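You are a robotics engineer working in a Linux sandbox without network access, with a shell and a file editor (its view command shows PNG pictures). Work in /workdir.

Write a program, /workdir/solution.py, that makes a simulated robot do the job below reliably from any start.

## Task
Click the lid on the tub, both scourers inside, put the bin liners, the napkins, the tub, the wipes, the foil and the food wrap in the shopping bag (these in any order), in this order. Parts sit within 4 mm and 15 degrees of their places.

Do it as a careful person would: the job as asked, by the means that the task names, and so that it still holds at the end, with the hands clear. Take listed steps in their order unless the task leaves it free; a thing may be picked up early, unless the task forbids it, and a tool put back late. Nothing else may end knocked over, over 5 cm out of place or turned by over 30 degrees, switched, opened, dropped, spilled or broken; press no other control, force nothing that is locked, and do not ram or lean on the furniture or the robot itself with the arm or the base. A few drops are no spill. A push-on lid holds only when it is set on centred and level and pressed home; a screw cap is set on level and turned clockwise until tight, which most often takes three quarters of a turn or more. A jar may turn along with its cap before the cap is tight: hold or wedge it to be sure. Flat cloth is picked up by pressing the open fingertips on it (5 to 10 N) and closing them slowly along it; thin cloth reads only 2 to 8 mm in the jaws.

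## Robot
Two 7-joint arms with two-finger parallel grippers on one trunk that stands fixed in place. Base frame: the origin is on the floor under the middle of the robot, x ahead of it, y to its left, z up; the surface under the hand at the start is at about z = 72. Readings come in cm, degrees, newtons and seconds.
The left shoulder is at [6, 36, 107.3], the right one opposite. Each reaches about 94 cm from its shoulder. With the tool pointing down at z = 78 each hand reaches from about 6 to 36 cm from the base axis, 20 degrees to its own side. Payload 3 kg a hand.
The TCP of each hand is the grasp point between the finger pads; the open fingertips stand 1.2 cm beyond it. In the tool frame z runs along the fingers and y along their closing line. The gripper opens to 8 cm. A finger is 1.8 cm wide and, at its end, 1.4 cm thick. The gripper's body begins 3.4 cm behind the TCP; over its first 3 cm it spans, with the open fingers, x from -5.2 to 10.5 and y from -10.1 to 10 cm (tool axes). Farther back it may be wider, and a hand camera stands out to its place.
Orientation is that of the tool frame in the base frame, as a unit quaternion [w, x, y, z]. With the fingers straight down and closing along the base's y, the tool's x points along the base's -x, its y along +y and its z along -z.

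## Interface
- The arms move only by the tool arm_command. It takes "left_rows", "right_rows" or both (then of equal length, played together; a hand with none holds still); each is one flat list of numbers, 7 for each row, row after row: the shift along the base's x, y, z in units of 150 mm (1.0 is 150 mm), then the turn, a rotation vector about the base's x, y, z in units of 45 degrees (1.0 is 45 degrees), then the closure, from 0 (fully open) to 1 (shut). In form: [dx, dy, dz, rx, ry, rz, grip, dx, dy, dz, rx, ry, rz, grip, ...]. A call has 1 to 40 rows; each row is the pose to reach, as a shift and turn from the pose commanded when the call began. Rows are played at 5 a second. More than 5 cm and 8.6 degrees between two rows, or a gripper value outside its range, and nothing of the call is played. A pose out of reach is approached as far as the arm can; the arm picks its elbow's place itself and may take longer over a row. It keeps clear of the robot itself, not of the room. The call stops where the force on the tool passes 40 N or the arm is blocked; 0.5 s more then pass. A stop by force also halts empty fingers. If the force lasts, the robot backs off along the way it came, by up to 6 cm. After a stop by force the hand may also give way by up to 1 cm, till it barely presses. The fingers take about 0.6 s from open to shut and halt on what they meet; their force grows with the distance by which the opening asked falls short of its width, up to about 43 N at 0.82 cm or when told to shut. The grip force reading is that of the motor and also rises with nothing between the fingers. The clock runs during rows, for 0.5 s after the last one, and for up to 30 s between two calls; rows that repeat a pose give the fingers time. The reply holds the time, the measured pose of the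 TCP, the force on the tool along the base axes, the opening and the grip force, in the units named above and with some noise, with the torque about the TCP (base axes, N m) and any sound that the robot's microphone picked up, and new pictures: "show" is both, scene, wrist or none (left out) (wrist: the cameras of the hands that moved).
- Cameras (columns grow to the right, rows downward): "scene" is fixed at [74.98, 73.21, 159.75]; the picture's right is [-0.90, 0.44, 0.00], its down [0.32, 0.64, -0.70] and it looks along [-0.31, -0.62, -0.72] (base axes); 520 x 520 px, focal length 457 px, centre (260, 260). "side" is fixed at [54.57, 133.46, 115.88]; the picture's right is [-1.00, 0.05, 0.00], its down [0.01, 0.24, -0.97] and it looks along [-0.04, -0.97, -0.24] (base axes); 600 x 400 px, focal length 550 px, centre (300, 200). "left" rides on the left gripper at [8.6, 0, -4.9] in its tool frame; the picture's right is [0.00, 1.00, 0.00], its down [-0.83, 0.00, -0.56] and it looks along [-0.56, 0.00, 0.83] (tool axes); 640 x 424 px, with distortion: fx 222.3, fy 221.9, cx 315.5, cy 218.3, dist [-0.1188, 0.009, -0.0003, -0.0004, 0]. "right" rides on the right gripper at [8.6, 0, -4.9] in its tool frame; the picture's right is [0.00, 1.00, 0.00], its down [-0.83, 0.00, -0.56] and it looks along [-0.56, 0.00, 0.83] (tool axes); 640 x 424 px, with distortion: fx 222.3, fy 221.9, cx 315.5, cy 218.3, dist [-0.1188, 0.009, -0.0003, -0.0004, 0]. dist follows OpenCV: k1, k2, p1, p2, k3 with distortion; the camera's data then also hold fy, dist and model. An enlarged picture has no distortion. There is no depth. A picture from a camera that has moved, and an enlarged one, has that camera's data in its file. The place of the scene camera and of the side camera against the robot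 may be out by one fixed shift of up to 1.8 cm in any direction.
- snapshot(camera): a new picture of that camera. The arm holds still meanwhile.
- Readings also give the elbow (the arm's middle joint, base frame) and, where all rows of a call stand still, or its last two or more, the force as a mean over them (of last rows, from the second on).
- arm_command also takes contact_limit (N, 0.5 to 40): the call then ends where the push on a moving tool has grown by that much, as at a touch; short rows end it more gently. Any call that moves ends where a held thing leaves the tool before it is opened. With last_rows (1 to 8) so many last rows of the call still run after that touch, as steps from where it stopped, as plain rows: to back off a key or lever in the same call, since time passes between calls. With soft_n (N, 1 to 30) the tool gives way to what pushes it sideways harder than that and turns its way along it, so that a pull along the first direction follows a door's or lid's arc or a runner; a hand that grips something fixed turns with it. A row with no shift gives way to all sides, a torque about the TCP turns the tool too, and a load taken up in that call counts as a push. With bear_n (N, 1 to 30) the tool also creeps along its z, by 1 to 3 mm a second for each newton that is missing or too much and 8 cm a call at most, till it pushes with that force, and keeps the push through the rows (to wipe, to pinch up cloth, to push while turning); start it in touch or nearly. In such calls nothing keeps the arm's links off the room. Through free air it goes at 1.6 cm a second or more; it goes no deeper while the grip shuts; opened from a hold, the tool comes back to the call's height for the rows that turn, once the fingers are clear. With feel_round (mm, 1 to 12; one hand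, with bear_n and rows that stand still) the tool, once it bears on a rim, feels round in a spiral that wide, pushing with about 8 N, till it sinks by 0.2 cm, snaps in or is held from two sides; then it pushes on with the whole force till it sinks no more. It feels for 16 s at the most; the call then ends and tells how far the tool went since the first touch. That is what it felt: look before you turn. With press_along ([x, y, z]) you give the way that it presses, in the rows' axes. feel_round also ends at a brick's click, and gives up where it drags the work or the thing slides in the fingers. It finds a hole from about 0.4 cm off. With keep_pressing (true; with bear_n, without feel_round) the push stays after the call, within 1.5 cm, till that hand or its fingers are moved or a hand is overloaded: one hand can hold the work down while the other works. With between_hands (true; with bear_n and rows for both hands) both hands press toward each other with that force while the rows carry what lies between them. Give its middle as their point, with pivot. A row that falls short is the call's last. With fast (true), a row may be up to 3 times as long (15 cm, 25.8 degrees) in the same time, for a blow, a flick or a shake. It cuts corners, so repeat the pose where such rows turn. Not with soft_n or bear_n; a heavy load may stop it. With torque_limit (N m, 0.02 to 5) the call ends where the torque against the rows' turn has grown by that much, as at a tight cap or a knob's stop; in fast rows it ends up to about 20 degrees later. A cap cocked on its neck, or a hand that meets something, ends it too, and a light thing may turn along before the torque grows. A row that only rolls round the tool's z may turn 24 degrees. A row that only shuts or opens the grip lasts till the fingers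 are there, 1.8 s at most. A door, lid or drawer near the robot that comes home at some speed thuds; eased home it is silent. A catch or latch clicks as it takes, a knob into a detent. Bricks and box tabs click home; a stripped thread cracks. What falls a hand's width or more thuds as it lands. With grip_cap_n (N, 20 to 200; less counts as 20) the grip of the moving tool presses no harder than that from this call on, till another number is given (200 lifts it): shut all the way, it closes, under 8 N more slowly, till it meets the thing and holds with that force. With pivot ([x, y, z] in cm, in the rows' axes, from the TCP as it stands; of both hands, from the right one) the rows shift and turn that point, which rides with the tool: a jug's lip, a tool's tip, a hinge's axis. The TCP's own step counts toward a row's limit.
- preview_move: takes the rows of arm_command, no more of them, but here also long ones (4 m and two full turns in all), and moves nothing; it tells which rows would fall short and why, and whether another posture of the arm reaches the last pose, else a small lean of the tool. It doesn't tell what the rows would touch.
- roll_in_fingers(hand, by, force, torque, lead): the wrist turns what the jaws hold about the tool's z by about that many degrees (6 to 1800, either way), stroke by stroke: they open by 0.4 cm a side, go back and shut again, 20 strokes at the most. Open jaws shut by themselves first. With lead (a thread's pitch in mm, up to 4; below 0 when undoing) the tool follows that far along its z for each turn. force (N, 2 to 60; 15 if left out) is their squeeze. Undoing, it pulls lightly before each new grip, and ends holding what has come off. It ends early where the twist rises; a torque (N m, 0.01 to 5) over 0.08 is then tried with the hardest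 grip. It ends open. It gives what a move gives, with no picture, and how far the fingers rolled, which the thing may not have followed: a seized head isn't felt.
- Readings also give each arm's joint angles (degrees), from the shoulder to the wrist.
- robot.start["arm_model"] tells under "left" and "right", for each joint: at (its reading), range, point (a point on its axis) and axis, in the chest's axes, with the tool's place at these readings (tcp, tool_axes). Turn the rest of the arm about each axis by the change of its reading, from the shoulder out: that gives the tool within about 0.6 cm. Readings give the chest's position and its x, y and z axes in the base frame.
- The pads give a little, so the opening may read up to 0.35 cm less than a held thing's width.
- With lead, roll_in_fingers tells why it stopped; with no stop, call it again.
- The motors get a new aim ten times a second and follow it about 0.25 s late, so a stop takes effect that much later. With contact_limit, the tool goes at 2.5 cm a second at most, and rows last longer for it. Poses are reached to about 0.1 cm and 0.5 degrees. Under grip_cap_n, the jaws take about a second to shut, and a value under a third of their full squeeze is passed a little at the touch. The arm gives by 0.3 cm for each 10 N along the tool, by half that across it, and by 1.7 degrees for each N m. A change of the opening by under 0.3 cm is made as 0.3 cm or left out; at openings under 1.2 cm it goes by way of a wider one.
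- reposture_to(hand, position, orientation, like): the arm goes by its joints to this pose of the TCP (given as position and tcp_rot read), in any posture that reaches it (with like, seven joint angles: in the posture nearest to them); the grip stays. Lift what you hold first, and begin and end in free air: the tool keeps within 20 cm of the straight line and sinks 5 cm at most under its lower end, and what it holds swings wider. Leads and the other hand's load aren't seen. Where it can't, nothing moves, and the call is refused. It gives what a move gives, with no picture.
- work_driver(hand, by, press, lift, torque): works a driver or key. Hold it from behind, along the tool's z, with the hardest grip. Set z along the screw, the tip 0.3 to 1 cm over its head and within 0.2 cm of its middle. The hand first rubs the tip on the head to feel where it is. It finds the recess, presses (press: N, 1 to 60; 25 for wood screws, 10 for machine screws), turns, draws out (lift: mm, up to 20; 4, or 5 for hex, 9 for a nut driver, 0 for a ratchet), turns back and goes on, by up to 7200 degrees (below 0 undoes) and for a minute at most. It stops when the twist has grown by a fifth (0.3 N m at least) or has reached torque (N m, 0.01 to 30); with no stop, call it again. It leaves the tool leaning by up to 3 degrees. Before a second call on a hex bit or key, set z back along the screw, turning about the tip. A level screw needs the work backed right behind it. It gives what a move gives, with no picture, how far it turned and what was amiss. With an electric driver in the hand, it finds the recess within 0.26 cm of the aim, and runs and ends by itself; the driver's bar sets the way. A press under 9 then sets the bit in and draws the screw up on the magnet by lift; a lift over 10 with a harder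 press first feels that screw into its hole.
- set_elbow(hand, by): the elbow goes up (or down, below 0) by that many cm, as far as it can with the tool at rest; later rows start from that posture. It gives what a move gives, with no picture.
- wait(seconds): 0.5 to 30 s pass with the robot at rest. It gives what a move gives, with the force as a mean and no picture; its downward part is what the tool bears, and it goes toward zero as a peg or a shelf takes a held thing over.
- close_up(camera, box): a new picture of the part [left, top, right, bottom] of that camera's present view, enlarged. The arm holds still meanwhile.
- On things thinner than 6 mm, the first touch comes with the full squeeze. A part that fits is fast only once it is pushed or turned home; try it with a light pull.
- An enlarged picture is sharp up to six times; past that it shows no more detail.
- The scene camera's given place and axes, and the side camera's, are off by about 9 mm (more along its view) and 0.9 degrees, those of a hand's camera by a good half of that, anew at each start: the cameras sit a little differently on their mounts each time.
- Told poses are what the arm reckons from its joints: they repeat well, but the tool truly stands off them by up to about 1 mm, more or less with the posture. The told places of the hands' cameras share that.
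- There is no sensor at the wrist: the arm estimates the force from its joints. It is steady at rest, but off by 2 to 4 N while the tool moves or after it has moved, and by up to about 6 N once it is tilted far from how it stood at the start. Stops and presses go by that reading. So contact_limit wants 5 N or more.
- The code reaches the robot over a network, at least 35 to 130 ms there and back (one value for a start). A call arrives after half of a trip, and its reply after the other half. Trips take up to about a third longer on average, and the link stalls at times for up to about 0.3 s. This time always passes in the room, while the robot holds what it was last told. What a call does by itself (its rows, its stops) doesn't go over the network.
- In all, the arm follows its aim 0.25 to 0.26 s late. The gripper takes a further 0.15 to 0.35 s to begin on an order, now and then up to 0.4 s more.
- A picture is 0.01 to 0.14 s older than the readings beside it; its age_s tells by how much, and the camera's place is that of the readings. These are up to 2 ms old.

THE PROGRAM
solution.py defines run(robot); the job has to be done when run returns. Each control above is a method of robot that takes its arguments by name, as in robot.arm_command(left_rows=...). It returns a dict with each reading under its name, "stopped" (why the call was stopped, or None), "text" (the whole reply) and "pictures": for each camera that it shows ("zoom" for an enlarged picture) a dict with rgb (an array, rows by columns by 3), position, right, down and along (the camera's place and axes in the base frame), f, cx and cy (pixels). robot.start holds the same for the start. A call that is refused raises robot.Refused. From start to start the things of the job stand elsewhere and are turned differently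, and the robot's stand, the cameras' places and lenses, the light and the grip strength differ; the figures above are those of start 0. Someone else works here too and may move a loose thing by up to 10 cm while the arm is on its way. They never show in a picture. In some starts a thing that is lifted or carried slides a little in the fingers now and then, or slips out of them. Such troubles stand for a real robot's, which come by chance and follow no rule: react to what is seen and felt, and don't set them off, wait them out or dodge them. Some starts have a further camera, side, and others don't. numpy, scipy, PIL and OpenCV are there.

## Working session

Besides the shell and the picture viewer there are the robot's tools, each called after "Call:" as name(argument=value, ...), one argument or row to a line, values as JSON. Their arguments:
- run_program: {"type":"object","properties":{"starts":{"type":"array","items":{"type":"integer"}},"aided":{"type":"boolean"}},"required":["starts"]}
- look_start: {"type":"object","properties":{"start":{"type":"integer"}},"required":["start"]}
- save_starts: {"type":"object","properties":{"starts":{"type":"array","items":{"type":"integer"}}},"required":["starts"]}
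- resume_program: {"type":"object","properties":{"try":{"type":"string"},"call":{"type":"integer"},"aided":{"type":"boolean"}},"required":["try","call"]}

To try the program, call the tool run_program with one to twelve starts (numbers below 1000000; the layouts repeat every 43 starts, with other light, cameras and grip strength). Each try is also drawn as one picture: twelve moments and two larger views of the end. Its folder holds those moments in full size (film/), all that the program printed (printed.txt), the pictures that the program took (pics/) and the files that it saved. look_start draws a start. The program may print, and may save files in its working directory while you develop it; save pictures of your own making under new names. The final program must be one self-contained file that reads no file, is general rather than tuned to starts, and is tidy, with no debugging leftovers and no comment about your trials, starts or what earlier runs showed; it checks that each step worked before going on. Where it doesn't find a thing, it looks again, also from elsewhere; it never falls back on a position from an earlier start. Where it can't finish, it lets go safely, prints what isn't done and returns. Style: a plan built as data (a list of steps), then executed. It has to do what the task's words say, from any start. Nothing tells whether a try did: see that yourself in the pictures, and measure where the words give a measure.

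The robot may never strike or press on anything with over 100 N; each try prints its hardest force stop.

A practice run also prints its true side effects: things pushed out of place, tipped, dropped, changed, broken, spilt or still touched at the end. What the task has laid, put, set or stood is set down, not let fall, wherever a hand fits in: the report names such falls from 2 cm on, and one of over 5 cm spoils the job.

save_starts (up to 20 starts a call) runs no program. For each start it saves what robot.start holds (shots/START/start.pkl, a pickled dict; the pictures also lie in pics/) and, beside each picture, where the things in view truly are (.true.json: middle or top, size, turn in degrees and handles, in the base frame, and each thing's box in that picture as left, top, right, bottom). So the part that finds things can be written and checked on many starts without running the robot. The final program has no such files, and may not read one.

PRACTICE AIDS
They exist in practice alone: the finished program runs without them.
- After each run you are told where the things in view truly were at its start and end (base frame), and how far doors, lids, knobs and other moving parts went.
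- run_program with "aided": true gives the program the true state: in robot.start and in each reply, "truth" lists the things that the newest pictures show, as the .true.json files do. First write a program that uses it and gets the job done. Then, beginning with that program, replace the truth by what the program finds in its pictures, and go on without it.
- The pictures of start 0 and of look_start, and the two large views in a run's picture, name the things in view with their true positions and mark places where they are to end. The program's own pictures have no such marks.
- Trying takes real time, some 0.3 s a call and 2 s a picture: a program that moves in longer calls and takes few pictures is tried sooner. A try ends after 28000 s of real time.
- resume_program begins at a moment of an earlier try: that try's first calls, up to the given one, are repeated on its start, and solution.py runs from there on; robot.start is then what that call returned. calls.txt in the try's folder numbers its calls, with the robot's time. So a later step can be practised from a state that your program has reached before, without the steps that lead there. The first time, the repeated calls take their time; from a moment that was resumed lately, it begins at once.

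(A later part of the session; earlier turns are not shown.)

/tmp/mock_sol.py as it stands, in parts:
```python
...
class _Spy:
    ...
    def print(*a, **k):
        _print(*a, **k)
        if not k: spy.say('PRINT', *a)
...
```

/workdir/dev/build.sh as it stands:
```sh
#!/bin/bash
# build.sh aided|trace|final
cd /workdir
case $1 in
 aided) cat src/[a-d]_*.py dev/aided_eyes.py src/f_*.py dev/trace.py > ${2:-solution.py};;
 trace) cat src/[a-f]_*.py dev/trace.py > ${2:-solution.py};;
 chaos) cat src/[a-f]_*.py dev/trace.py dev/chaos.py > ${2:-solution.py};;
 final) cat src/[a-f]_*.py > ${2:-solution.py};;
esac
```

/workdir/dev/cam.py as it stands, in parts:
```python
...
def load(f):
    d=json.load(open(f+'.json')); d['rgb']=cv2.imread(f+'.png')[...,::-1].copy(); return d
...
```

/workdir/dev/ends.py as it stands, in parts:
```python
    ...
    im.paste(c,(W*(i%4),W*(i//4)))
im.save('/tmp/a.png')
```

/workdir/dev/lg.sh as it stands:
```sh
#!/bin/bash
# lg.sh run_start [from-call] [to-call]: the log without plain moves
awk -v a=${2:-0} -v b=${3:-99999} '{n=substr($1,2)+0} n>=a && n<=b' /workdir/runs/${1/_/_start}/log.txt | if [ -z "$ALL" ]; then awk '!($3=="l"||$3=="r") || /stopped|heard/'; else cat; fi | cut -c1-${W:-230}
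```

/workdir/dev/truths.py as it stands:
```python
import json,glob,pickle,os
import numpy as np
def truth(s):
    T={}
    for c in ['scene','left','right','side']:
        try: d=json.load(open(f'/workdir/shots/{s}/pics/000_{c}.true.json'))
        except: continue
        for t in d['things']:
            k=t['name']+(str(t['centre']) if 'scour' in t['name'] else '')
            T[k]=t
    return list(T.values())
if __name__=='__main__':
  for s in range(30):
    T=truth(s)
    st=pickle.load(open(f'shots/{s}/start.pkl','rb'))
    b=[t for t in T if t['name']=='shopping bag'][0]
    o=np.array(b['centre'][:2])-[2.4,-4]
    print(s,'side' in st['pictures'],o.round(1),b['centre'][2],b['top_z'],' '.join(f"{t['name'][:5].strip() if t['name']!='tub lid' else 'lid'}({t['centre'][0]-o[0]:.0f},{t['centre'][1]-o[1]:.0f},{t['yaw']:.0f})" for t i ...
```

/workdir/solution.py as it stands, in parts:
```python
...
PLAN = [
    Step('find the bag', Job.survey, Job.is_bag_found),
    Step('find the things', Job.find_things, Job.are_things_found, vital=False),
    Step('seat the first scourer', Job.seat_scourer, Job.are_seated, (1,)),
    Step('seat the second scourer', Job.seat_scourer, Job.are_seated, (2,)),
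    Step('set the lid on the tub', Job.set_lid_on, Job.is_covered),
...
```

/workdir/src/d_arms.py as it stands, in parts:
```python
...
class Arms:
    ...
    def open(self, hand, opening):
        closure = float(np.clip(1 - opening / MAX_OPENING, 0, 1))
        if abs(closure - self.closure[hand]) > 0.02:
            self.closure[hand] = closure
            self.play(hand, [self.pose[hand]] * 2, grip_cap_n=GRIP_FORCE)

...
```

View /workdir/runs/105_start1024/film.png

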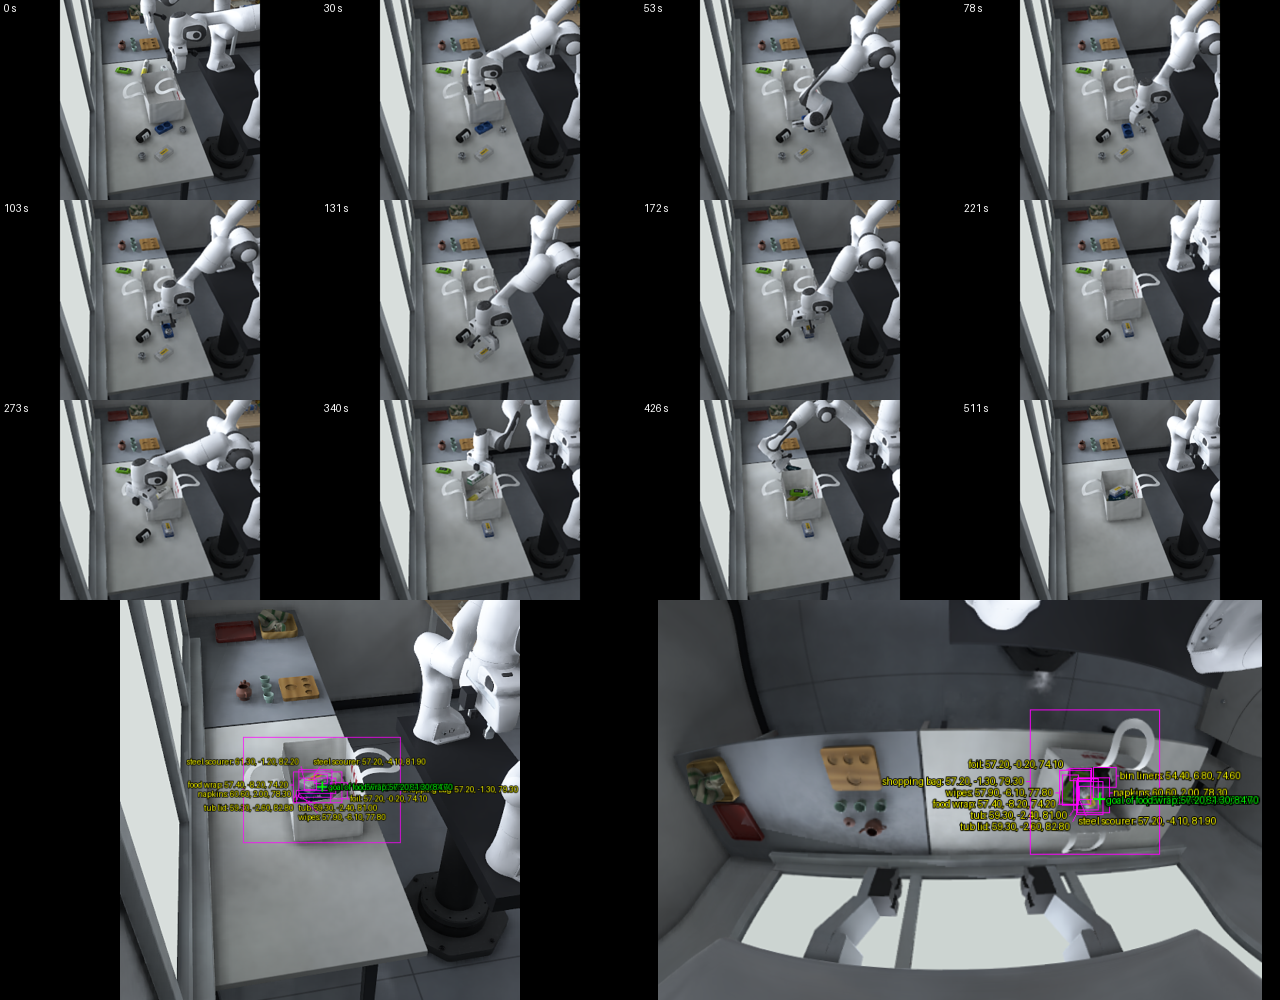

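```bash
cd /workdir; python3 - <<'EOF'
import glob,cv2,numpy as np
fs=sorted(glob.glob('runs/105_start1024/film/*.png'))
ims=[]
for f in fs[:9]:
    im=cv2.imread(f); h,w=im.shape[:2]
    c=cv2.resize(im[int(.3*h):int(.8*h),int(.25*w):int(.75*w)],(420,420),interpolation=cv2.INTER_CUBIC)
    cv2.putText(c,f.split('/')[-1],(5,20),0,0.6,(0,255,255),1)
    cv2.line(c,(0,260),(420,260),(0,0,255),1)
    ims.append(c)
cv2.imwrite('/tmp/a.png',np.vstack([np.hstack(ims[i:i+3]) for i in (0,3,6)]))
EOF
```

```text
(no output)
```

View /tmp/a.png

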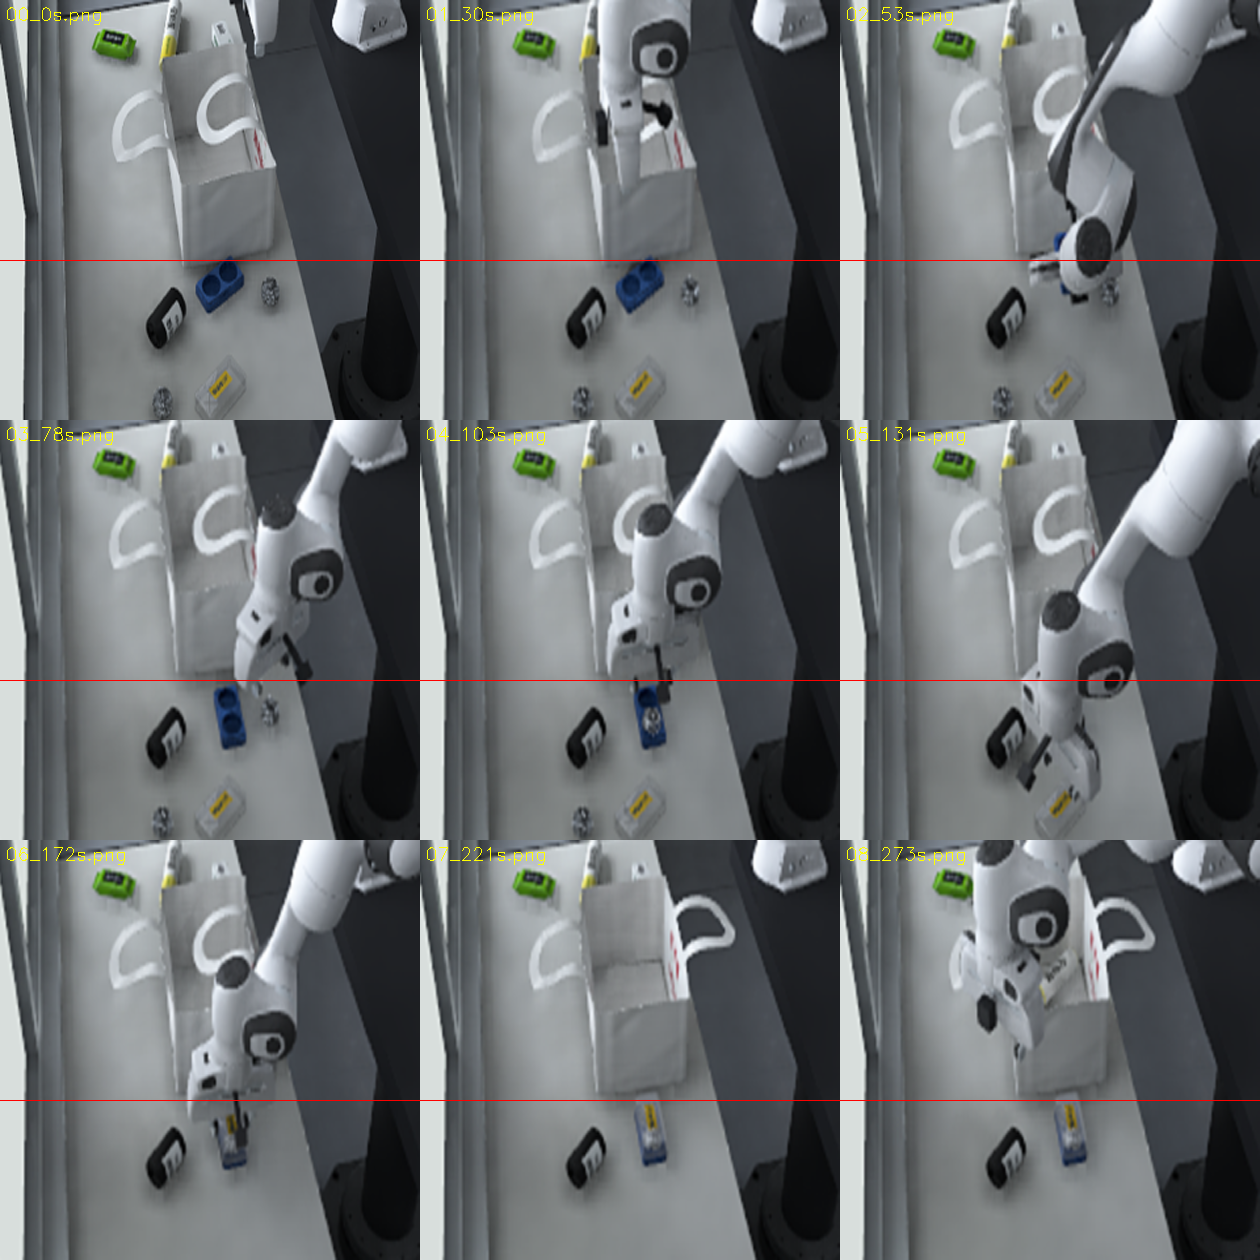

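```bash
cd /workdir; dev/build.sh trace; cat >> solution.py <<'EOF'
PLAN[:] = PLAN[:3]
EOF
cat src/c_planner.py
```

```text
# --------------------------------------------------------------------------- planning

@dataclass(frozen=True)
class Grip:
    """How the hand sits on a level thing: along it, over its middle, and leaning."""
    along: float
    rise: float
    pitch: float
    tilt: float = 0.0       # how much further the hand leans once the thing is lifted

    def carrying(self, solid):
        """The grip on a level stand-in for the tilted thing, which reaches as low as its low end."""
        along, _, rise = about(1, self.tilt) @ vec(self.along, 0, self.rise)
        return Grip(along, rise + solid.size[0] / 2 * np.sin(np.radians(abs(self.tilt))), self.pitch + self.tilt)

    def offset(self, yaw, roll):
        return about(2, yaw) @ about(0, roll) @ vec(self.along, 0, self.rise)

    def pose(self, solid, yaw, roll=0.0):
        return Pose(solid.centre + self.offset(yaw, roll), yaw, self.pitch, roll)

    def held(self, solid, pose):
        """Where the solid is with the hand at that pose."""
        return replace(solid, centre=pose.at - self.offset(pose.yaw, pose.roll), yaw=pose.yaw)


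@dataclass(frozen=True, eq=False)
class Goal:
    """A place for a thing; `beside` names the things that it is meant to touch there."""
    solid: Solid
    cost: float = 0.0
    in_bag: bool = False
    beside: tuple = ()


@dataclass(frozen=True, eq=False)
class Way:
    """Four poses that lead from the travel height down to a thing or its place."""
    cost: float
    hand: str
    high: Pose
    hover: Pose
    near: Pose
    end: Pose
    opening: float
    grip: Grip = None
    goal: Goal = None

    @property
    def poses(self):
        return [self.high, self.hover, self.near, self.end]


SHIFTS = (0.0, 1.2, -1.2, 3.0, -3.0, 5.0, -5.0)
PITCHES = (0, 15, -15, 28, -28, 34, 40, 50)
ASKEW = list(product((0, 24, -24, 12, -12), (0, 12, -12)))       # turns and rolls off square to a box
ROLLS = (0, 10, -10, 20, -20, 29, -29)
SIDESTEPS = [vec(0, 0, 0)] + [8.0 * heading(angle) for angle in range(0, 360, 45)]
ROLLING_STROKE, ROLLING_GAIN = 8.0, 2.7      # a stroke over the top of a roll, and how far that rolls it
# The way of the fingers that fold a handle out: distance inside its wall, height and lean of the hand.
# Close to the shoulder the hand has to lean, and so to end higher. It must not turn: a twisted strap snags.
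HANDLE_LIFT = [(14.5, 100, 20), (14.5, 85.4, 20), (10, 93, 18)]
HANDLE_ENDINGS = ([(4, 97.5, 14), (-2, 98, 10), (-7, 95, 5), (-10, 91, 0), (-11, 88, 0), (-9, 102, 0)],
                  [(4, 97.5, 22), (-2, 98, 30), (-6.5, 96.8, 37), (-10, 94.5, 42), (-5, 102, 42)])


def tightness(clearance, least=0.05):
    return 4.0 * max(0.0, 1.2 - clearance) ** 2 if clearance > least else np.inf


def effort(hand, poses):
    strain = max(pose.strain(hand) for pose in poses)
    return 2.0 * strain ** 6 if strain < 1.0 else np.inf


def cheapest_first(rough, work_out, limit=np.inf):
    """Yield (cost, result) by rising cost, working out no more options than that takes.

    Rough is a list, or a rising stream, of (part of the cost, option); work_out gives (the rest, result).
    """
    heap = []
    if isinstance(rough, list):
        rough = sorted(rough, key=itemgetter(0))
    for order, (part, option) in enumerate(chain(rough, [(np.inf, None)])):
        while heap and heap[0][0] <= part:
            yield heapq.heappop(heap)[::2]
        if part >= limit:
            return
        rest, result = work_out(option)
        if part + rest < limit:
            heapq.heappush(heap, (part + rest, order, result))


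def between(start, end, spacing=3.5, angle=15.0):
    distance, turn = start.away_from(end)
    steps = int(np.ceil(max(distance / spacing, turn / angle, 1.0)))
    return [start.towards(end, (i + 1) / steps) for i in range(steps)]


class Planner:
    """Chooses hands, grips and ways that stay clear of everything the world knows of."""

    def __init__(self, world, arms):
        self.world, self.arms = world, arms

    def detour(self, hand, pose):
        distance, turn = self.arms.pose[hand].away_from(pose.wound(hand))
        return 0.004 * distance + 0.002 * turn

    def swept(self, hand, poses, opening, load=None):
        """Points of the hand, and of the (grip, solid) that it holds, at all the poses."""
        points = [part for pose in poses for part in (pose.body(hand), pose.fingers(opening))]
        if load:
            points += [load[0].held(load[1], pose).surface() for pose in poses]
        return np.vstack(points)

    def crowding(self, points, ignored):
        """Cost of coming close to things; the bag gives a little, where nothing else will do."""
        off_bag = gap(points, [self.world.bag]) - 0.3
        return max(tightness(gap(points, self.world.obstacles('bag', *ignored))),
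                   -0.3 * off_bag if 'bag' in ignored else tightness(off_bag, least=-1.6))

    def brushing(self, points):
        """Cost of coming close to the handles, which give way."""
        depth = 0.0
        for handle in self.world.handles():
            level = handle.inner(points[(points[:, 2] > handle.bottom) & (points[:, 2] < handle.top + 3)])
            depth = (handle.size[:2] / 2 + 1.0 - np.abs(level[:, :2])).min(1).max(initial=depth)
        return 0.5 * depth + 0.1 * depth ** 2

    def way_down(self, hand, end, opening, ignored, load=None):
        """The best way from the travel height to a pose near the table."""
        def work_out(option):
            step, unwind = option
            near = replace(end.raised(3.6), pitch=end.pitch + (load[0].tilt if load else 0.0))
            hover = replace(near, at=near.at + 3.6 * UP + step, yaw=near.yaw - unwind)
            high = hover.level_with(TRAVEL_Z)
            poses = [end, near] + between(near, hover) + between(hover, high)
            cost = effort(hand, poses)
            if cost < np.inf:
                points = self.swept(hand, poses[2:], opening, load)
                cost += self.crowding(points, ignored) + 0.5 * self.brushing(end.body(hand))
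                cost += 1.5 * self.brushing(self.swept(hand, [hover] + between(hover, high), opening, load))
            return cost, (high, hover, near, end)

        twist = end.twist(hand)
        unwinds = (0.0, 20 * np.sign(twist)) if abs(twist) > 135 else (0.0,)
        rough = [(0.5 * step.any() + 0.04 * abs(unwind), (step, unwind)) for step in SIDESTEPS for unwind in unwinds]
        cost, poses = next(cheapest_first(rough, work_out), (np.inf, [end] * 4))
        return Way(cost, hand, *poses, opening)

    def way_on_table(self, hand, grip, solid, end, ignored):
        """The way to take a solid from the table or to set it down there."""
        skew = 0.0 if solid.size[0] == solid.size[1] else nearest_turn(end.yaw - solid.yaw, 0, 180)
        askew = np.radians(np.hypot(skew, 0 if solid.roll else end.roll))
        width = solid.size[1] / np.cos(askew) + 1.8 * np.tan(askew)
        body, fingers = end.body(hand), end.fingers(width)
        over_table = (fingers[:, 2].min() - TABLE_Z - 0.12) / max(0.01, np.sin(np.radians(abs(end.roll))))
        beside = gap(fingers, self.world.obstacles(*ignored))
        slack = min(1.3, (MAX_OPENING - width) / 2, beside / 2 + 0.1, over_table)
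        clearance = min(gap(body, [solid]) + 0.4, body[:, 2].min() - TABLE_Z)
        cost = max(self.crowding(body, ignored), tightness(clearance)) + tightness(slack + 0.15)
        if cost == np.inf or slack < 0.25:
            return Way(np.inf, hand, *[end] * 4, width)
        way = self.way_down(hand, end, width + 2 * slack, ignored, (grip, solid))
        return replace(way, cost=way.cost + cost, grip=grip)

    def way_in_bag(self, hand, grip, solid, end):
        """The way to set a solid down in the bag: in through the middle, then aside."""
        opening = solid.size[1] + 0.7
        contents = self.world.contents()
        body, fingers = end.body(hand), end.fingers(opening)
        outline = np.vstack([body, fingers, solid.surface()])
        clearance = min(self.world.room_in_bag(outline), gap(body, contents + [solid]) + 0.2,
                        gap(fingers, contents) + 0.4, body[:, 2].min() - TABLE_Z - BAG_FLOOR)
        if clearance < 0.05:
            return Way(np.inf, hand, *[end] * 4, opening)
        inward = (self.world.bag.centre - solid.centre) * [1, 1, 0]
        step = max((inward * part for part in (0.0, 0.15, 0.3)),
                   key=lambda step: self.world.room_in_bag(outline + step))
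        clear_of = max([solid.bottom] + [other.top for other in contents])
        near = end.shifted(UP * max(2.0, clear_of + 0.8 - solid.bottom))
        hover = near.shifted(step + UP)
        high = hover.level_with(TRAVEL_Z)
        cost = tightness(clearance) + effort(hand, [high, hover, end])
        return Way(cost, hand, high, hover, near, end, opening, grip)

    def way_to_fallen(self, hand, grip, solid, end):
        """The way to take a solid in the bag: like setting it down, but from higher and with wider jaws."""
        way = self.way_in_bag(hand, grip, solid, end)
        slack = np.clip(gap(end.fingers(solid.size[1]), self.world.contents()), 0.7, 2.0)
        return replace(way, hover=way.hover.shifted(4.0 * UP), near=way.near.shifted(1.5 * UP),
                       opening=solid.size[1] + slack)

    def ways_to_put(self, name, hand, grip, goals):
        """Ways to set down the thing as it is held, the best first."""
        def work_out(option):
            goal, flip, roll = option
            end = grip.pose(goal.solid, goal.solid.yaw + flip, roll).wound(hand)
            if end.strain(hand) > 1.0:
                return np.inf, None
            if goal.in_bag:
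                way = self.way_in_bag(hand, grip, goal.solid, end)
            else:
                way = self.way_on_table(hand, grip, goal.solid, end, (name,) + goal.beside)
            return way.cost + self.detour(hand, end), replace(way, goal=goal)

        rough = [(goal.cost + 0.01 * abs(roll), (goal, flip, roll))
                 for goal, flip in product(goals, (0, 180))
                 for roll in (ROLLS if goal.solid.roll and goal.in_bag else (0,))]
        return (replace(way, cost=cost) for cost, way in cheapest_first(rough, work_out))

    def ways_to_take(self, name, solid, exact=False, like=None, limit=np.inf):
        """Ways to take the thing, the best first; `like` keeps to the grip of an earlier way.

        A thing taken askew stays partly so in the jaws, which will not do where its place is to be exact.
        """
        def work_out(option):
            hand, grip, yaw, roll, skew = option
            end = replace(grip.pose(solid, yaw, roll), yaw=yaw + skew).wound(hand)
            if end.strain(hand) > 1.0:
                return np.inf, None
            if is_fallen:
                way = self.way_to_fallen(hand, grip, solid, end)
            else:
                way = self.way_on_table(hand, grip, solid, end, ignored)
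            return way.cost + self.detour(hand, end), way

        kind, is_round, is_fallen = KINDS[name], name in SCOURERS, self.world.is_in_bag(solid)
        ignored = (name, 'bag') if self.world.is_on_wall(solid) else (name,)
        yaws = range(0, 360, 30) if is_round else (solid.yaw, solid.yaw + 180)
        shifts = [shift for shift in SHIFTS if abs(shift) <= max(solid.size[0] / 2 - 2.45, 0)]
        pitches = [pitch for pitch in PITCHES if pitch >= 0 or solid.size[0] / 2 < CAMERA_AT[0]]
        styles = [(0.0, 0, kind.tilt), (0.0, 0, -kind.tilt)] if kind.tilt else list(product(shifts, pitches, (0.0,)))
        twists = [(0, 0)] if exact or is_round or is_fallen or kind.tilt else ASKEW
        if solid.roll:
            twists = list(product((0,) if exact else (0, 24, -24), ROLLS))
        rough = []
        for hand, (shift, pitch, tilt), (skew, roll) in product(SHOULDERS, styles, twists):
            askew = np.hypot(skew, 0 if solid.roll else roll)
            grip = Grip(shift, solid.size[2] / 2 - kind.depth + 0.3 * bool(askew), pitch, tilt)
            if like is None or (hand, grip) == (like.hand, like.grip):
                cost = 0.04 * abs(pitch) + 0.03 * abs(roll) + (0.3 + 0.75 * kind.fins) * abs(shift) + 0.15 * askew
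                rough += [(cost + 0.3 * (hand != self.arms.working), (hand, grip, yaw, roll, skew)) for yaw in yaws]
        return cheapest_first(rough, work_out, limit)

    def first_followable(self, ways, lead=()):
        """The first way that the arm can really follow; ways like a refused one are passed over."""
        refused = []
        for way in islice(ways, 60):
            if any(way.hand == other.hand and way.end.is_near(other.end, 8.0, 15.0) for other in refused):
                continue
            if self.arms.can_follow(way.hand, [*lead, *way.poses]):
                return way
            refused.append(way)
            if len(refused) == 6:
                break
        return None

    def transfer(self, name, goals, limit=np.inf, like=None):
        """The best way to take the thing such that it can go on to a goal, or None."""
        @lru_cache(maxsize=None)
        def onward(hand, grip):
            put = next(self.ways_to_put(name, hand, grip.carrying(solid), goals), None)
            return put.cost if put else np.inf

        solid, bound = self.world.loose[name], like.cost + 1.5 if like else limit
        takes = self.ways_to_take(name, solid, any(goal.in_bag or goal.beside for goal in goals), like, bound)
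        for cost, take in islice(cheapest_first(takes, lambda way: (onward(way.hand, way.grip), way), bound), 12):
            if self.arms.can_follow(take.hand, take.poses) and self.first_followable(
                    self.ways_to_put(name, take.hand, take.grip.carrying(solid), goals), take.poses + [take.high]):
                return replace(take, cost=cost)
        return self.transfer(name, goals, limit) if like else None

    def placement(self, name, hand, grip, goals):
        return self.first_followable(self.ways_to_put(name, hand, grip, goals))

    def ways_straight_down(self, name, solid, hands, depth):
        """Upright ways onto the middle of the solid, the best first."""
        grip = Grip(0.0, solid.size[2] / 2 - depth, 0.0)
        ends = [(hand, grip.pose(solid, solid.yaw + flip).wound(hand)) for hand in hands for flip in (0, 180)]
        ways = [self.way_on_table(hand, grip, solid, end, (name,)) for hand, end in ends if end.strain(hand) < 1]
        return sorted((way for way in ways if way.cost < np.inf),
                      key=lambda way: way.cost + self.detour(way.hand, way.end))

    def bag_goals(self, name, leeway):
        """Steady places in the bag: close to the thing's slot (leeway 0), round about it (1) or anywhere (2)."""
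        solid, (x, y, yaw, height) = KINDS[name].at(0, 0, 0), SLOTS[name]
        steps = range(-3, 4) if leeway else (0, 1, -1)
        places = [(x + 0.8 * i, y + 0.8 * j, yaw + 7 * k) for i, j, k in product(steps, repeat=3)]
        if leeway > 1:
            places = product(np.arange(-4.5, 5, 1.5), np.arange(-9, 9.1, 1.5), range(0, 180, 15))
        goals = []
        for u, v, angle in places:
            there = self.world.from_bag(replace(solid, centre=vec(u, v, 0), yaw=angle))
            clearance = self.world.room_in_bag(there.surface(50.0))
            if clearance < 0.2:
                continue
            there, margin = self.world.rested_in_bag(there, 1.8 if KINDS[name].tilt else 0.35)
            over = max(0.0, there.bottom - TABLE_Z - BAG_FLOOR - height)
            off = np.hypot(u - x, v - y) + 0.1 * abs(nearest_turn(angle, yaw, 180) - yaw)
            cost = min(1.2 * off, 3.0) + over + tightness(margin / 1.6)
            if cost < np.inf and there.top < self.world.bag.top - 1:
                goals.append(Goal(there, cost, in_bag=True))
        if not goals and leeway < 2:
            return self.bag_goals(name, leeway + 1)
        return sorted(goals, key=lambda goal: goal.cost)[:60]

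    def is_handy(self, name, solid, hand):
        """Whether that hand can come straight down on the solid with room to spare."""
        return any(way.cost < 1.5 and way.end.strain(hand) < 0.8
                   for way in self.ways_straight_down(name, solid, [hand], KINDS[name].depth))

    def free_spots(self, name, solid, hands):
        """Places on the table, near where the solid is, that are handy for one of the hands."""
        def work_out(there):
            free = (self.world.on_table(there, 2.5)
                    and gap(there.surface(), self.world.obstacles(name)) > 2.5
                    and any(self.is_handy(name, there, hand) for hand in hands))
            return (0.0 if free else np.inf), there

        table = self.world.table
        xs, ys = (np.arange(-half + 6, half - 5, 4.0) for half in table.size[:2] / 2)
        rough = []
        for x, y, yaw in product(xs, ys, range(0, 180, 30)):
            there = replace(solid, centre=table.outer([x, y, solid.size[2] / 2]), yaw=yaw)
            rough.append((0.04 * np.linalg.norm((there.centre - solid.centre)[:2]), there))
        return [Goal(there, cost) for cost, there in islice(cheapest_first(rough, work_out), 80)]

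    def pushing_pose(self, name, side, turn, pitch):
        """The pose and opening that push the thing towards that side: from behind, or from inside the tub."""
        solid = self.world.loose[name]
        depth, face = solid.size[1::-1] if side % 180 else solid.size[:2]
        height = solid.size[2] * 0.85 if solid.roll else max(2.3, solid.size[2] * 0.6)
        pose = Pose(solid.centre, solid.yaw + turn, pitch).level_with(TABLE_Z + height)
        if name == 'tub' and not self.world.seated and turn % 180:
            return pose.shifted(0.022 * pitch * heading(pose.yaw) - 0.3 * UP), 3.4
        opening = 0.5 if (turn - side) % 180 else min(4.8, face - 3.0)
        fingers, direction = pose.fingers(opening), heading(solid.yaw + side)
        ahead = (fingers[fingers[:, 2] < solid.top + 0.4] - pose.at) @ direction
        return pose.shifted(-(depth / 2 + ahead.max(initial=0.0) + 0.25) * direction), opening

    def rolling_pose(self, name, side, turn, pitch):
        """The pose and opening from which the fingertips, drawn over a roll, roll it towards that side."""
        solid, opening = self.world.loose[name], 3.0
        pose, direction = Pose(solid.centre, solid.yaw + turn, pitch), heading(solid.yaw + side)
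        lowest = min(pose.fingers(opening), key=itemgetter(2))
        behind = solid.size[1] / 2 + (lowest - solid.centre) @ direction
        return pose.shifted((solid.top - 0.25 - lowest[2]) * UP - behind * direction), opening

    def shove(self, name):
        """A way down to the thing, a stroke that makes it easier to take, and how far it follows; or None."""
        world, solid = self.world, self.world.loose[name]

        @lru_cache(maxsize=None)
        def onward(side, length):
            there = solid.shifted(length * heading(solid.yaw + side))
            outline = there.surface(1.5)
            if length and not (world.on_table(there, 1.0) and gap(outline, [world.bag] + world.furniture()) > 0.2):
                return np.inf
            jostling = max(0.0, 0.5 - gap(outline, world.others(name)))
            return 2.0 * jostling + next(self.ways_to_take(name, there), (np.inf,))[0]

        def work_out(option):
            hand, end, opening, side, length, rolling = option
            stroke, gain = np.outer((ROLLING_STROKE, ROLLING_GAIN) if rolling else (length, length),
                                    heading(solid.yaw + side))
            body = end.body(hand)
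            points = np.vstack([body, end.fingers(opening)])
            passed = np.vstack([points + stroke * part for part in (0.0, 0.5, 1.0)] + [points + stroke + 6 * UP])
            cost = effort(hand, [end.shifted(stroke)]) + 0.3 * self.crowding(passed, (name,))
            cost += 0.3 * tightness(min(body[:, 2].min() - TABLE_Z - 0.3, gap(body, [solid])))
            if cost == np.inf or not onward(side, length) < onward(0, 0.0) - 1.0:
                return np.inf, None
            way = self.way_down(hand, end, opening, (name,))
            return cost + 0.5 * way.cost + onward(side, length), (way, stroke, gain)

        rough, quarters = [], range(0, 360, 90)
        for side, turn, pitch, rolling in product(quarters, quarters, (0, 15, -15, 25, -25, 35), (False, True)):
            if rolling and not (solid.roll and side % 180 and turn % 180):
                continue
            end, opening = (self.rolling_pose if rolling else self.pushing_pose)(name, side, turn, pitch)
            for hand, length in product(SHOULDERS, (4.0, 6.0, 8.5, 11.5)):
                if end.strain(hand) < 1.0:
                    cost = 0.02 * abs(pitch) + 0.15 * length + 1.5 * (opening < 1 or rolling)
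                    rough.append((cost, (hand, end.wound(hand), opening, side, length, rolling)))
        for _, (way, stroke, gain) in islice(cheapest_first(rough, work_out), 8):
            if self.arms.can_follow(way.hand, way.poses + [way.end.shifted(stroke)]):
                return way, stroke, gain
        return None

    def handle_arc(self, wall):
        """A hand and the poses that swing the handle of that wall from over the opening to outside."""
        bag = replace(self.world.bag, yaw=self.world.bag.yaw + 90 - 90 * wall)
        rough = []
        for hand, side, pitch, (cost, ending) in product(SHOULDERS, (1, -1), (0, 20, -20), enumerate(HANDLE_ENDINGS)):
            start = Pose(bag.centre, bag.yaw + 90 * side, pitch, 20 * side).wound(hand)
            poses = [replace(start, at=bag.outer([x - bag.size[0] / 2, 0, z - bag.centre[2]]), roll=lean * side)
                     for x, z, lean in HANDLE_LIFT + ending]
            rough.append((cost + effort(hand, poses) + 0.1 * abs(pitch) + self.detour(hand, poses[0]), (hand, poses)))
        options = (option for _, option in cheapest_first(rough, lambda option: (0.0, option)))
        return next((option for option in options if self.arms.can_follow(*option)), None)

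    def viewpoint(self, target, height, slant, avoid):
        """A hand and a pose that look down at the target, away from earlier camera places."""
        rough = []
        for hand, back, yaw in product(SHOULDERS, (0.15, 0.3, 0.45, 0.6), range(0, 360, 30)):
            camera = vec(target[0], target[1], TABLE_Z + height) - back * height * heading(yaw)
            pose = Pose(camera - about(2, yaw) @ FINGERS_DOWN @ CAMERA_AT, yaw).wound(hand)
            cost = effort(hand, [pose]) + 4 * abs(back - slant) + 2 * self.detour(hand, pose)
            cost += 0.3 * (hand != self.arms.working)
            cost += sum(0.15 * max(0.0, 20.0 - np.linalg.norm(camera - other)) for other in avoid)
            rough.append((cost, (hand, pose, camera)))

        def work_out(option):
            hand, pose, camera = option
            cost = 0.0
            if self.world.table:
                cost += tightness(gap(pose.body(hand), self.world.furniture()) - 2.0)
            if self.world.bag and self.world.bag.distance(target) > 0:
                sight = camera + np.linspace(0, 0.9, 30)[:, None] * (target - camera)
                cost += 1.5 * max(0.0, 2.0 - gap(sight, [self.world.bag]))
                cost += 0.4 * max(0.0, 2.0 - gap(sight, self.world.handles()))
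            return cost, (hand, pose)

        options = (option for _, option in islice(cheapest_first(rough, work_out), 8))
        return next(((hand, pose) for hand, pose in options if self.arms.can_follow(hand, [pose])), None)

    def is_clear(self, hand, start, end, load):
        """Whether the hand may go straight from one pose to the other."""
        poses = between(start, end)
        points = self.swept(hand, poses, self.arms.width(hand), load and (load.grip, load.solid))
        return (effort(hand, poses) < np.inf and gap(points, self.world.obstacles()) > 1.0
                and gap(points, self.world.handles()) > 0.5)
```

Call:
run_program(
  starts=[1024],
  aided=true,
)

```text
start 1024: the program ran to its end; ended at 103 s after 71 calls; force stops 0; side effects: none; picture: runs/106_start1024/film.png
truly, at the start (base frame, cm): tub middle [59.9, 22.6, 73.0], turned 25.0 degrees; steel scourer middle [48.8, 27.0, 73.7], turned 130.0 degrees; steel scourer middle [76.2, 42.5, 73.7], turned 133.0 degrees; tub lid middle [63.7, 42.8, 73.4], turned -148.0 degrees; bin liners middle [73.4, 28.4, 74.6], turned 130.0 degrees; shopping bag middle [57.4, 1.0, 79.2]; napkins middle [59.7, -23.3, 74.1], turned -35.0 degrees; wipes middle [79.5, -44.2, 73.6], turned 66.0 degrees; foil middle [46.4, -31.3, 74.1], turned -82.0 degrees; food wrap middle [62.3, -43.2, 74.1], turned -16.0 degrees
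truly, at the end (base frame, cm): tub middle [58.1, 25.4, 73.0], turned 90.0 degrees; steel scourer middle [58.2, 27.8, 74.1], turned 100.0 degrees; steel scourer middle [76.2, 42.5, 73.7], turned 133.0 degrees; tub lid middle [63.7, 42.8, 73.4], turned -148.0 degrees; bin liners middle [73.4, 28.4, 74.6], turned 130.0 degrees; shopping bag middle [57.9, -1.5, 79.2]; napkins middle [59.7, -23.3, 74.1], turned -35.0 degrees; wipes middle [79.5, -44.2, 73.6], turned 66.0 degrees; foil middle [46.4, -31.3, 74.1], turned -82.0 degrees; food wrap middle [62.3, -43.2, 74.1], turned -16.0 degrees
Done.
end 102.9
```

```bash
cd /workdir; dev/build.sh final; cmp solution.py dev/fallback_104.py; ALL=1 W=210 dev/lg.sh 106_1024 12 42
```

```text
#13 t=17.9 transfer 2.0s tub left c8.7 [60.9 23.  73.9] y49 p40 r0 o8.0 1.2 step[0. 8.]
#14 t=29.3 l 11 [60.99, 31.11, 98.08] F [-0.1, 0.3, 0.2] w 8.01 ff 0.2 q [0, 23, -5, 101, 28, 88, 34] 
#15 t=29.3 seen 1.4s lid (63.6,42.7,33) d0.29 e0.13; first sc (48.7,27.1,4) d0.27 e0.17  
#17 t=29.3 transfer 0.2s tub left c8.4 [61.  23.1 73.9] y49 p40 r0 o8.0 1.2 step[0. 8.]
#18 t=32.9 l 6 [60.91, 31.07, 81.1] F [-2.0, 1.9, 1.7] w 8.01 ff 0.1 q [1, 39, -5, 102, 32, 73, 26] 
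#19 t=32.9 seen 1.4s tub (59.9,22.7,25) d0.17 e0.10; first sc (48.9,27.2,4) d0.19 e0.20  
#21 t=32.9 transfer 0.1s tub left c8.0 [61.  23.2 73.9] y49 p40 r0 o8.0 1.2 step[0. 8.]
#22 t=35.2 l 1 [61.0, 31.04, 81.11] F [-2.4, 1.6, 0.5] w 8.01 ff 0.1 q [1, 39, -5, 102, 32, 73, 26] 
#23 t=36.8 l 5 [60.93, 23.14, 77.46] F [-2.1, 1.0, -0.1] w 8.01 ff 0.0 q [6, 43, -2, 101, 35, 67, 30] 
#24 t=36.8 LASTLOOK tub | merit 0.93 seen 1.00 doubt 0.14 shift 0.09
#25 t=40.3 l 12 [61.05, 23.22, 73.95] F [-1.4, 0.2, 2.7] w 8.01 ff 0.1 q [5, 48, -1, 99, 36, 65, 29] {'contact_limit': 8}
#26 t=42.1 l 4 [61.09, 23.23, 73.98] F [-1.7, 0.0, 5.5] w 5.72 ff 22.2 q [6, 48, -1, 99, 35, 65, 29] 
#27 t=43.2 l 3 [60.95, 23.21, 77.45] F [-2.4, 0.2, 1.1] w 5.72 ff 21.7 q [5, 43, -1, 101, 35, 67, 30] 
#28 t=45.0 l 6 [60.95, 31.07, 81.14] F [-2.5, 1.7, -0.7] w 5.72 ff 21.4 q [1, 39, -4, 102, 31, 73, 27] 
#29 t=45.0 placement 0.0s tub left c0.3 [58.1 28.  73.9] y90 p40 r0 o7.9 1.2 step[0. 0.]
#30 t=47.0 l 7 [58.11, 28.0, 81.03] F [-1.2, 2.5, -3.1] w 5.72 ff 22.1 q [1, 27, -1, 126, 62, 48, 38] 
#31 t=47.0 seen 1.2s bin line (73.3,28.5,40) d0.24 e0.17  
#32 t=47.0 placement 0.0s tub left c0.2 [58.1 28.  73.9] y90 p40 r0 o7.9 1.2 step[0. 0.]
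#33 t=49.0 l 1 [58.13, 27.99, 81.14] F [-3.0, 0.3, -3.6] w 5.72 ff 22.0 q [1, 27, -1, 126, 62, 47, 38] 
#34 t=50.8 l 6 [58.13, 28.04, 75.36] F [-0.7, 0.2, -0.2] w 5.72 ff 22.2 q [0, 35, 0, 122, 65, 45, 34] 
#35 t=52.9 l 8 [58.1, 28.04, 74.0] F [-1.5, -0.3, 3.4] w 5.72 ff 21.8 q [1, 38, 0, 121, 67, 45, 32] {'contact_limit': 8}
#36 t=54.7 l 2 [58.1, 28.03, 74.0] F [-2.9, 0.1, -0.5] w 7.93 ff 0.1 q [1, 37, 0, 121, 67, 45, 31] 
#37 t=56.2 l 4 [58.08, 28.03, 77.33] F [-1.5, 1.0, -3.6] w 7.93 ff 0.1 q [1, 32, -1, 124, 65, 46, 34] 
#38 t=57.4 l 3 [58.04, 27.93, 81.15] F [-0.6, 2.1, -1.7] w 7.93 ff 0.0 q [2, 27, -2, 126, 62, 48, 38] 
#39 t=57.4 seen 1.6s tub (58.1,25.6,90) d0.16 e0.16  
#41 t=57.4 transfer 1.6s first scourer left c0.7 [48.8 27.2 74.6] y-60 p0 r0 o6.8 0.0 step[0. 0.]
#42 t=62.6 l 6 [58.17, 28.06, 97.98] F [-2.6, -1.0, -2.0] w 7.93 ff 0.0 q [2, 6, -5, 128, 49, 59, 56] 
```

```bash
cd /workdir; python3 - <<'EOF'
import pickle,numpy as np
S=pickle.load(open('runs/106_start1024/shots.pkl','rb'))
for s in S:
    b=[q for q in s['truth'] or [] if q['name']=='shopping bag']
    print(s['n'],s['t'],s['hand'],b and (b[0]['centre'],b[0].get('size'),b[0].get('turn')), s['bag'] and (s['bag']['centre'].round(1),round(s['bag']['yaw'],1)))
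EOF
ls runs/106_start1024/pics | grep png | tr '\n' ' '; ls runs/106_start1024/film
```

```text
4 8.2 right ([57.4, 1.0, 79.2], None, None) (array([56.4,  1. , 81. ]), np.float64(0.2))
8 14.5 left ([57.4, 1.0, 79.2], None, None) (array([56.4,  1. , 81. ]), np.float64(0.2))
11 17.9 left ([57.4, 1.0, 79.2], None, None) (array([56.4,  1. , 81. ]), np.float64(0.2))
15 29.3 left ([57.4, 1.0, 79.2], None, None) (array([56.4,  1. , 81. ]), np.float64(0.2))
19 32.9 left ([57.4, 1.0, 79.2], None, None) (array([56.4,  1. , 81. ]), np.float64(0.2))
24 36.8 left ([57.4, 1.0, 79.2], None, None) (array([56.4,  1. , 81. ]), np.float64(0.2))
31 47.0 left ([57.9, -1.5, 79.2], None, None) (array([56.4,  1. , 81. ]), np.float64(0.2))
39 57.4 left ([57.9, -1.5, 79.2], None, None) (array([56.4,  1. , 81. ]), np.float64(0.2))
44 68.1 left ([57.9, -1.5, 79.2], None, None) (array([56.4,  1. , 81. ]), np.float64(0.2))
48 71.9 left ([57.9, -1.5, 79.2], None, None) (array([56.4,  1. , 81. ]), np.float64(0.2))
54 77.2 left ([57.9, -1.5, 79.2], None, None) (array([56.4,  1. , 81. ]), np.float64(0.2))
61 86.4 left ([57.9, -1.5, 79.2], None, None) (array([56.4,  1. , 81. ]), np.float64(0.2))
69 96.5 left ([57.9, -1.5, 79.2], None, None) (array([56.4,  1. , 81. ]), np.float64(0.2))
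000_left.png 000_right.png 000_scene.png 000_side.png 005_right.png 010_left.png 014_left.png 019_left.png 024_left.png 029_left.png 038_left.png 047_left.png 054_left.png 058_left.png 065_left.png 074_left.png 083_left.png 00_0s.png
01_6s.png
02_18s.png
03_26s.png
04_40s.png
05_47s.png
06_61s.png
07_68s.png
08_80s.png
09_86s.png
10_100s.png
11_103s.png
```

```bash
cd /workdir; python3 - <<'EOF'
import glob,cv2,numpy as np
fs=['03_26s','04_40s','05_47s']
ims=[]
for f in fs:
    im=cv2.imread(f'runs/106_start1024/film/{f}.png'); h,w=im.shape[:2]
    c=cv2.resize(im[int(.3*h):int(.8*h),int(.25*w):int(.75*w)],(426,426),interpolation=cv2.INTER_CUBIC)
    cv2.putText(c,f,(5,20),0,0.6,(0,255,255),1)
    cv2.line(c,(0,264),(426,264),(0,0,255),1)
    ims.append(c)
top=np.hstack(ims)
bot=np.hstack([cv2.imread(f'runs/106_start1024/pics/{n}_left.png') for n in ('029','038')])[:, :top.shape[1]]
cv2.imwrite('/tmp/a.png',np.vstack([top,bot]))
EOF
```

```text
(no output)
```

View /tmp/a.png

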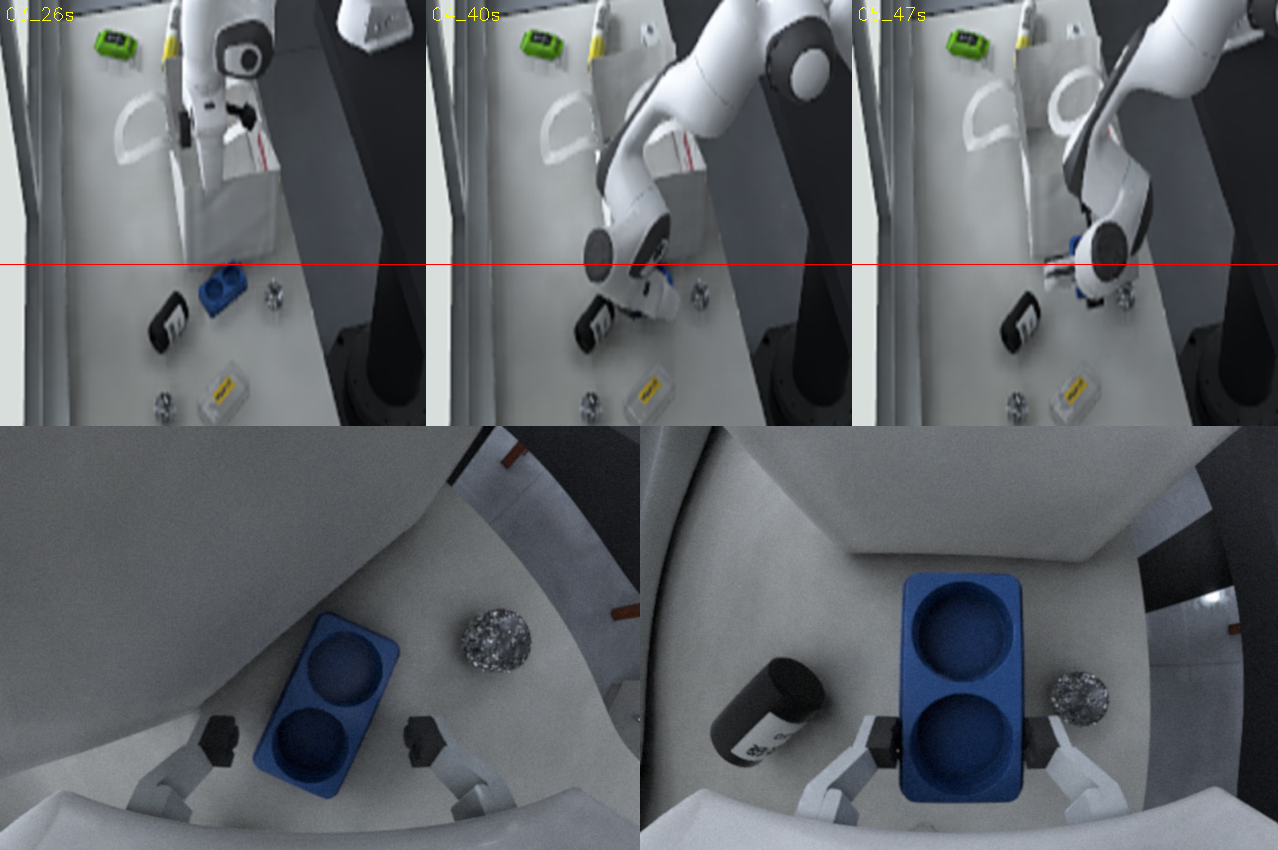

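```bash
cd /workdir; ls dev shots | head -150 | tr '\n' ' '; echo; head -c 900 shots/0/pics/000_scene.true.json; echo; sed -n 1,60p dev/mock.py
```

```text
dev: aided_eyes.py base0.py build.sh cam.py cases.py chaos.py chaos2.py dbg.py ds.py e1.py e2.py e3.py e4.py e5.py e6.py e7.py ed.py ends.py eye.py fallback_047.py fallback_061.py fallback_070.py fallback_086.py fallback_104.py feas.py last.py lg.sh m.py mc.py mock.py mocksum.sh mont.py pack.py pack2.py pm.py resume.py resume2.py shots.py trace.py truths.py tumble.py vis.py x1.py x2.py x3.py x4.py x5.py x6.py x7.py xa.sh xv.sh  shots: 0 1 10 11 12 13 14 15 16 17 18 19 2 20 21 22 23 24 25 26 27 28 29 3 4 5 6 7 8 9 
{"time_s": 0.0, "things": [{"name": "tub", "centre": [80.4, 26.1, 73.0], "size": [10.8, 5.8, 2.1], "yaw": -14.0, "tilt": 0, "foot_top_z": [72.0, 74.1], "box": [91, 404, 150, 445]}, {"name": "steel scourer", "centre": [61.0, 21.6, 73.7], "size": [4.2, 4.2, 3.4], "yaw": 110.0, "tilt": 0, "foot_top_z": [72.0, 75.4], "box": [196, 354, 216, 375]}, {"name": "steel scourer", "centre": [43.3, 30.6, 73.7], "size": [4.2, 4.2, 3.4], "yaw": 65.0, "tilt": 0, "foot_top_z": [72.0, 75.4], "box": [290, 356, 310, 377]}, {"name": "tub lid", "centre": [59.6, 31.8, 73.4], "size": [10.8, 5.8, 2.9], "yaw": -167.0, "tilt": 0, "foot_top_z": [72.0, 74.9], "box": [202, 377, 260, 433]}, {"name": "bin liners", "centre": [46.6, 45.4, 74.6], "size": [5.2, 5.2, 8.5], "yaw": 151.0, "tilt": 90, "foot_top_z": [72.0, 77.2], "box": [301, 418, 349, 450]}, {"name": "shopping bag", "centre": [52.4, -4.0, 79.2], "corners": [[40
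# kinematic stand-in: checks the planner's choices on the saved layouts
import sys,os,pickle,importlib.util,numpy as np,time
sys.path.insert(0,'/workdir/dev')
from truths import truth
from scipy.spatial.transform import Rotation as Rot
os.system('/workdir/dev/build.sh aided /tmp/mock_sol.py')
sp=importlib.util.spec_from_file_location('ms','/tmp/mock_sol.py'); M=importlib.util.module_from_spec(sp); sys.modules['ms']=M; sp.loader.exec_module(M)
class R:
    class Refused(Exception): pass
    def __init__(s,n):
        s.start=pickle.load(open(f'/workdir/shots/{n}/start.pkl','rb')); s.start['truth']=truth(n); s.r={k:v for k,v in s.start.items() if k not in('pictures','truth')}; s.r['text']='heard: snap'
    def preview_move(s,**k): return dict(text='ok')
    def snapshot(s,camera): return dict(truth=[],pictures={'a':{}})
    def arm_command(s,**k):
        h='left' if 'left_rows' in k else 'right'; rows=np.reshape(k[h+'_rows'],(-1,7)); assert len(rows)<=40
        pp=np.vstack([[0]*3,rows[:,:3]*15]); assert np.linalg.norm(np.diff(pp,axis=0),axis=1).max()<5
        rr=Rot.from_rotvec(np.vstack([[0]*3,rows[:,3:6]*45]),degrees=True); assert np.degrees((rr[1:]*rr[:-1].inv()).magnitude()).max()<8.6
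        r=dict(s.r); r[h+'_position']=list((np.array(r[h+'_position'])+pp[-1]).round(2)); w,x,y,z=r[h+'_tcp_rot']
        x,y,z,w=(rr[-1]*Rot.from_quat([x,y,z,w])).as_quat(); r[h+'_tcp_rot']=[w,x,y,z]; r['time']=round(r['time']+.2*len(rows)+.6,1)
        if rows[-1,6]<1: r[h+'_grip_width']=8*(1-rows[-1,6])
        elif not s.spy.job.load:
            L=s.spy.job.world.loose.values(); t=min(L,key=lambda t:t.distance(r[h+'_position'])); r[h+'_grip_width']=t.size[1]-.1
        r[h+'_position']=[float(v) for v in r[h+'_position']]; s.r=r; return r
for n in map(int,sys.argv[1:]):
    os.makedirs(f'/tmp/mock/{n}',exist_ok=True); os.chdir(f'/tmp/mock/{n}')
    r=R(n); I=M._Spy.__init__
    def init(s,rb,I=I): I(s,rb); rb.spy=s
    M._Spy.__init__=init; t=time.time(); print('--- start',n); M.run(r); M._Spy.__init__=I; print('cpu',round(time.time()-t,1))
```

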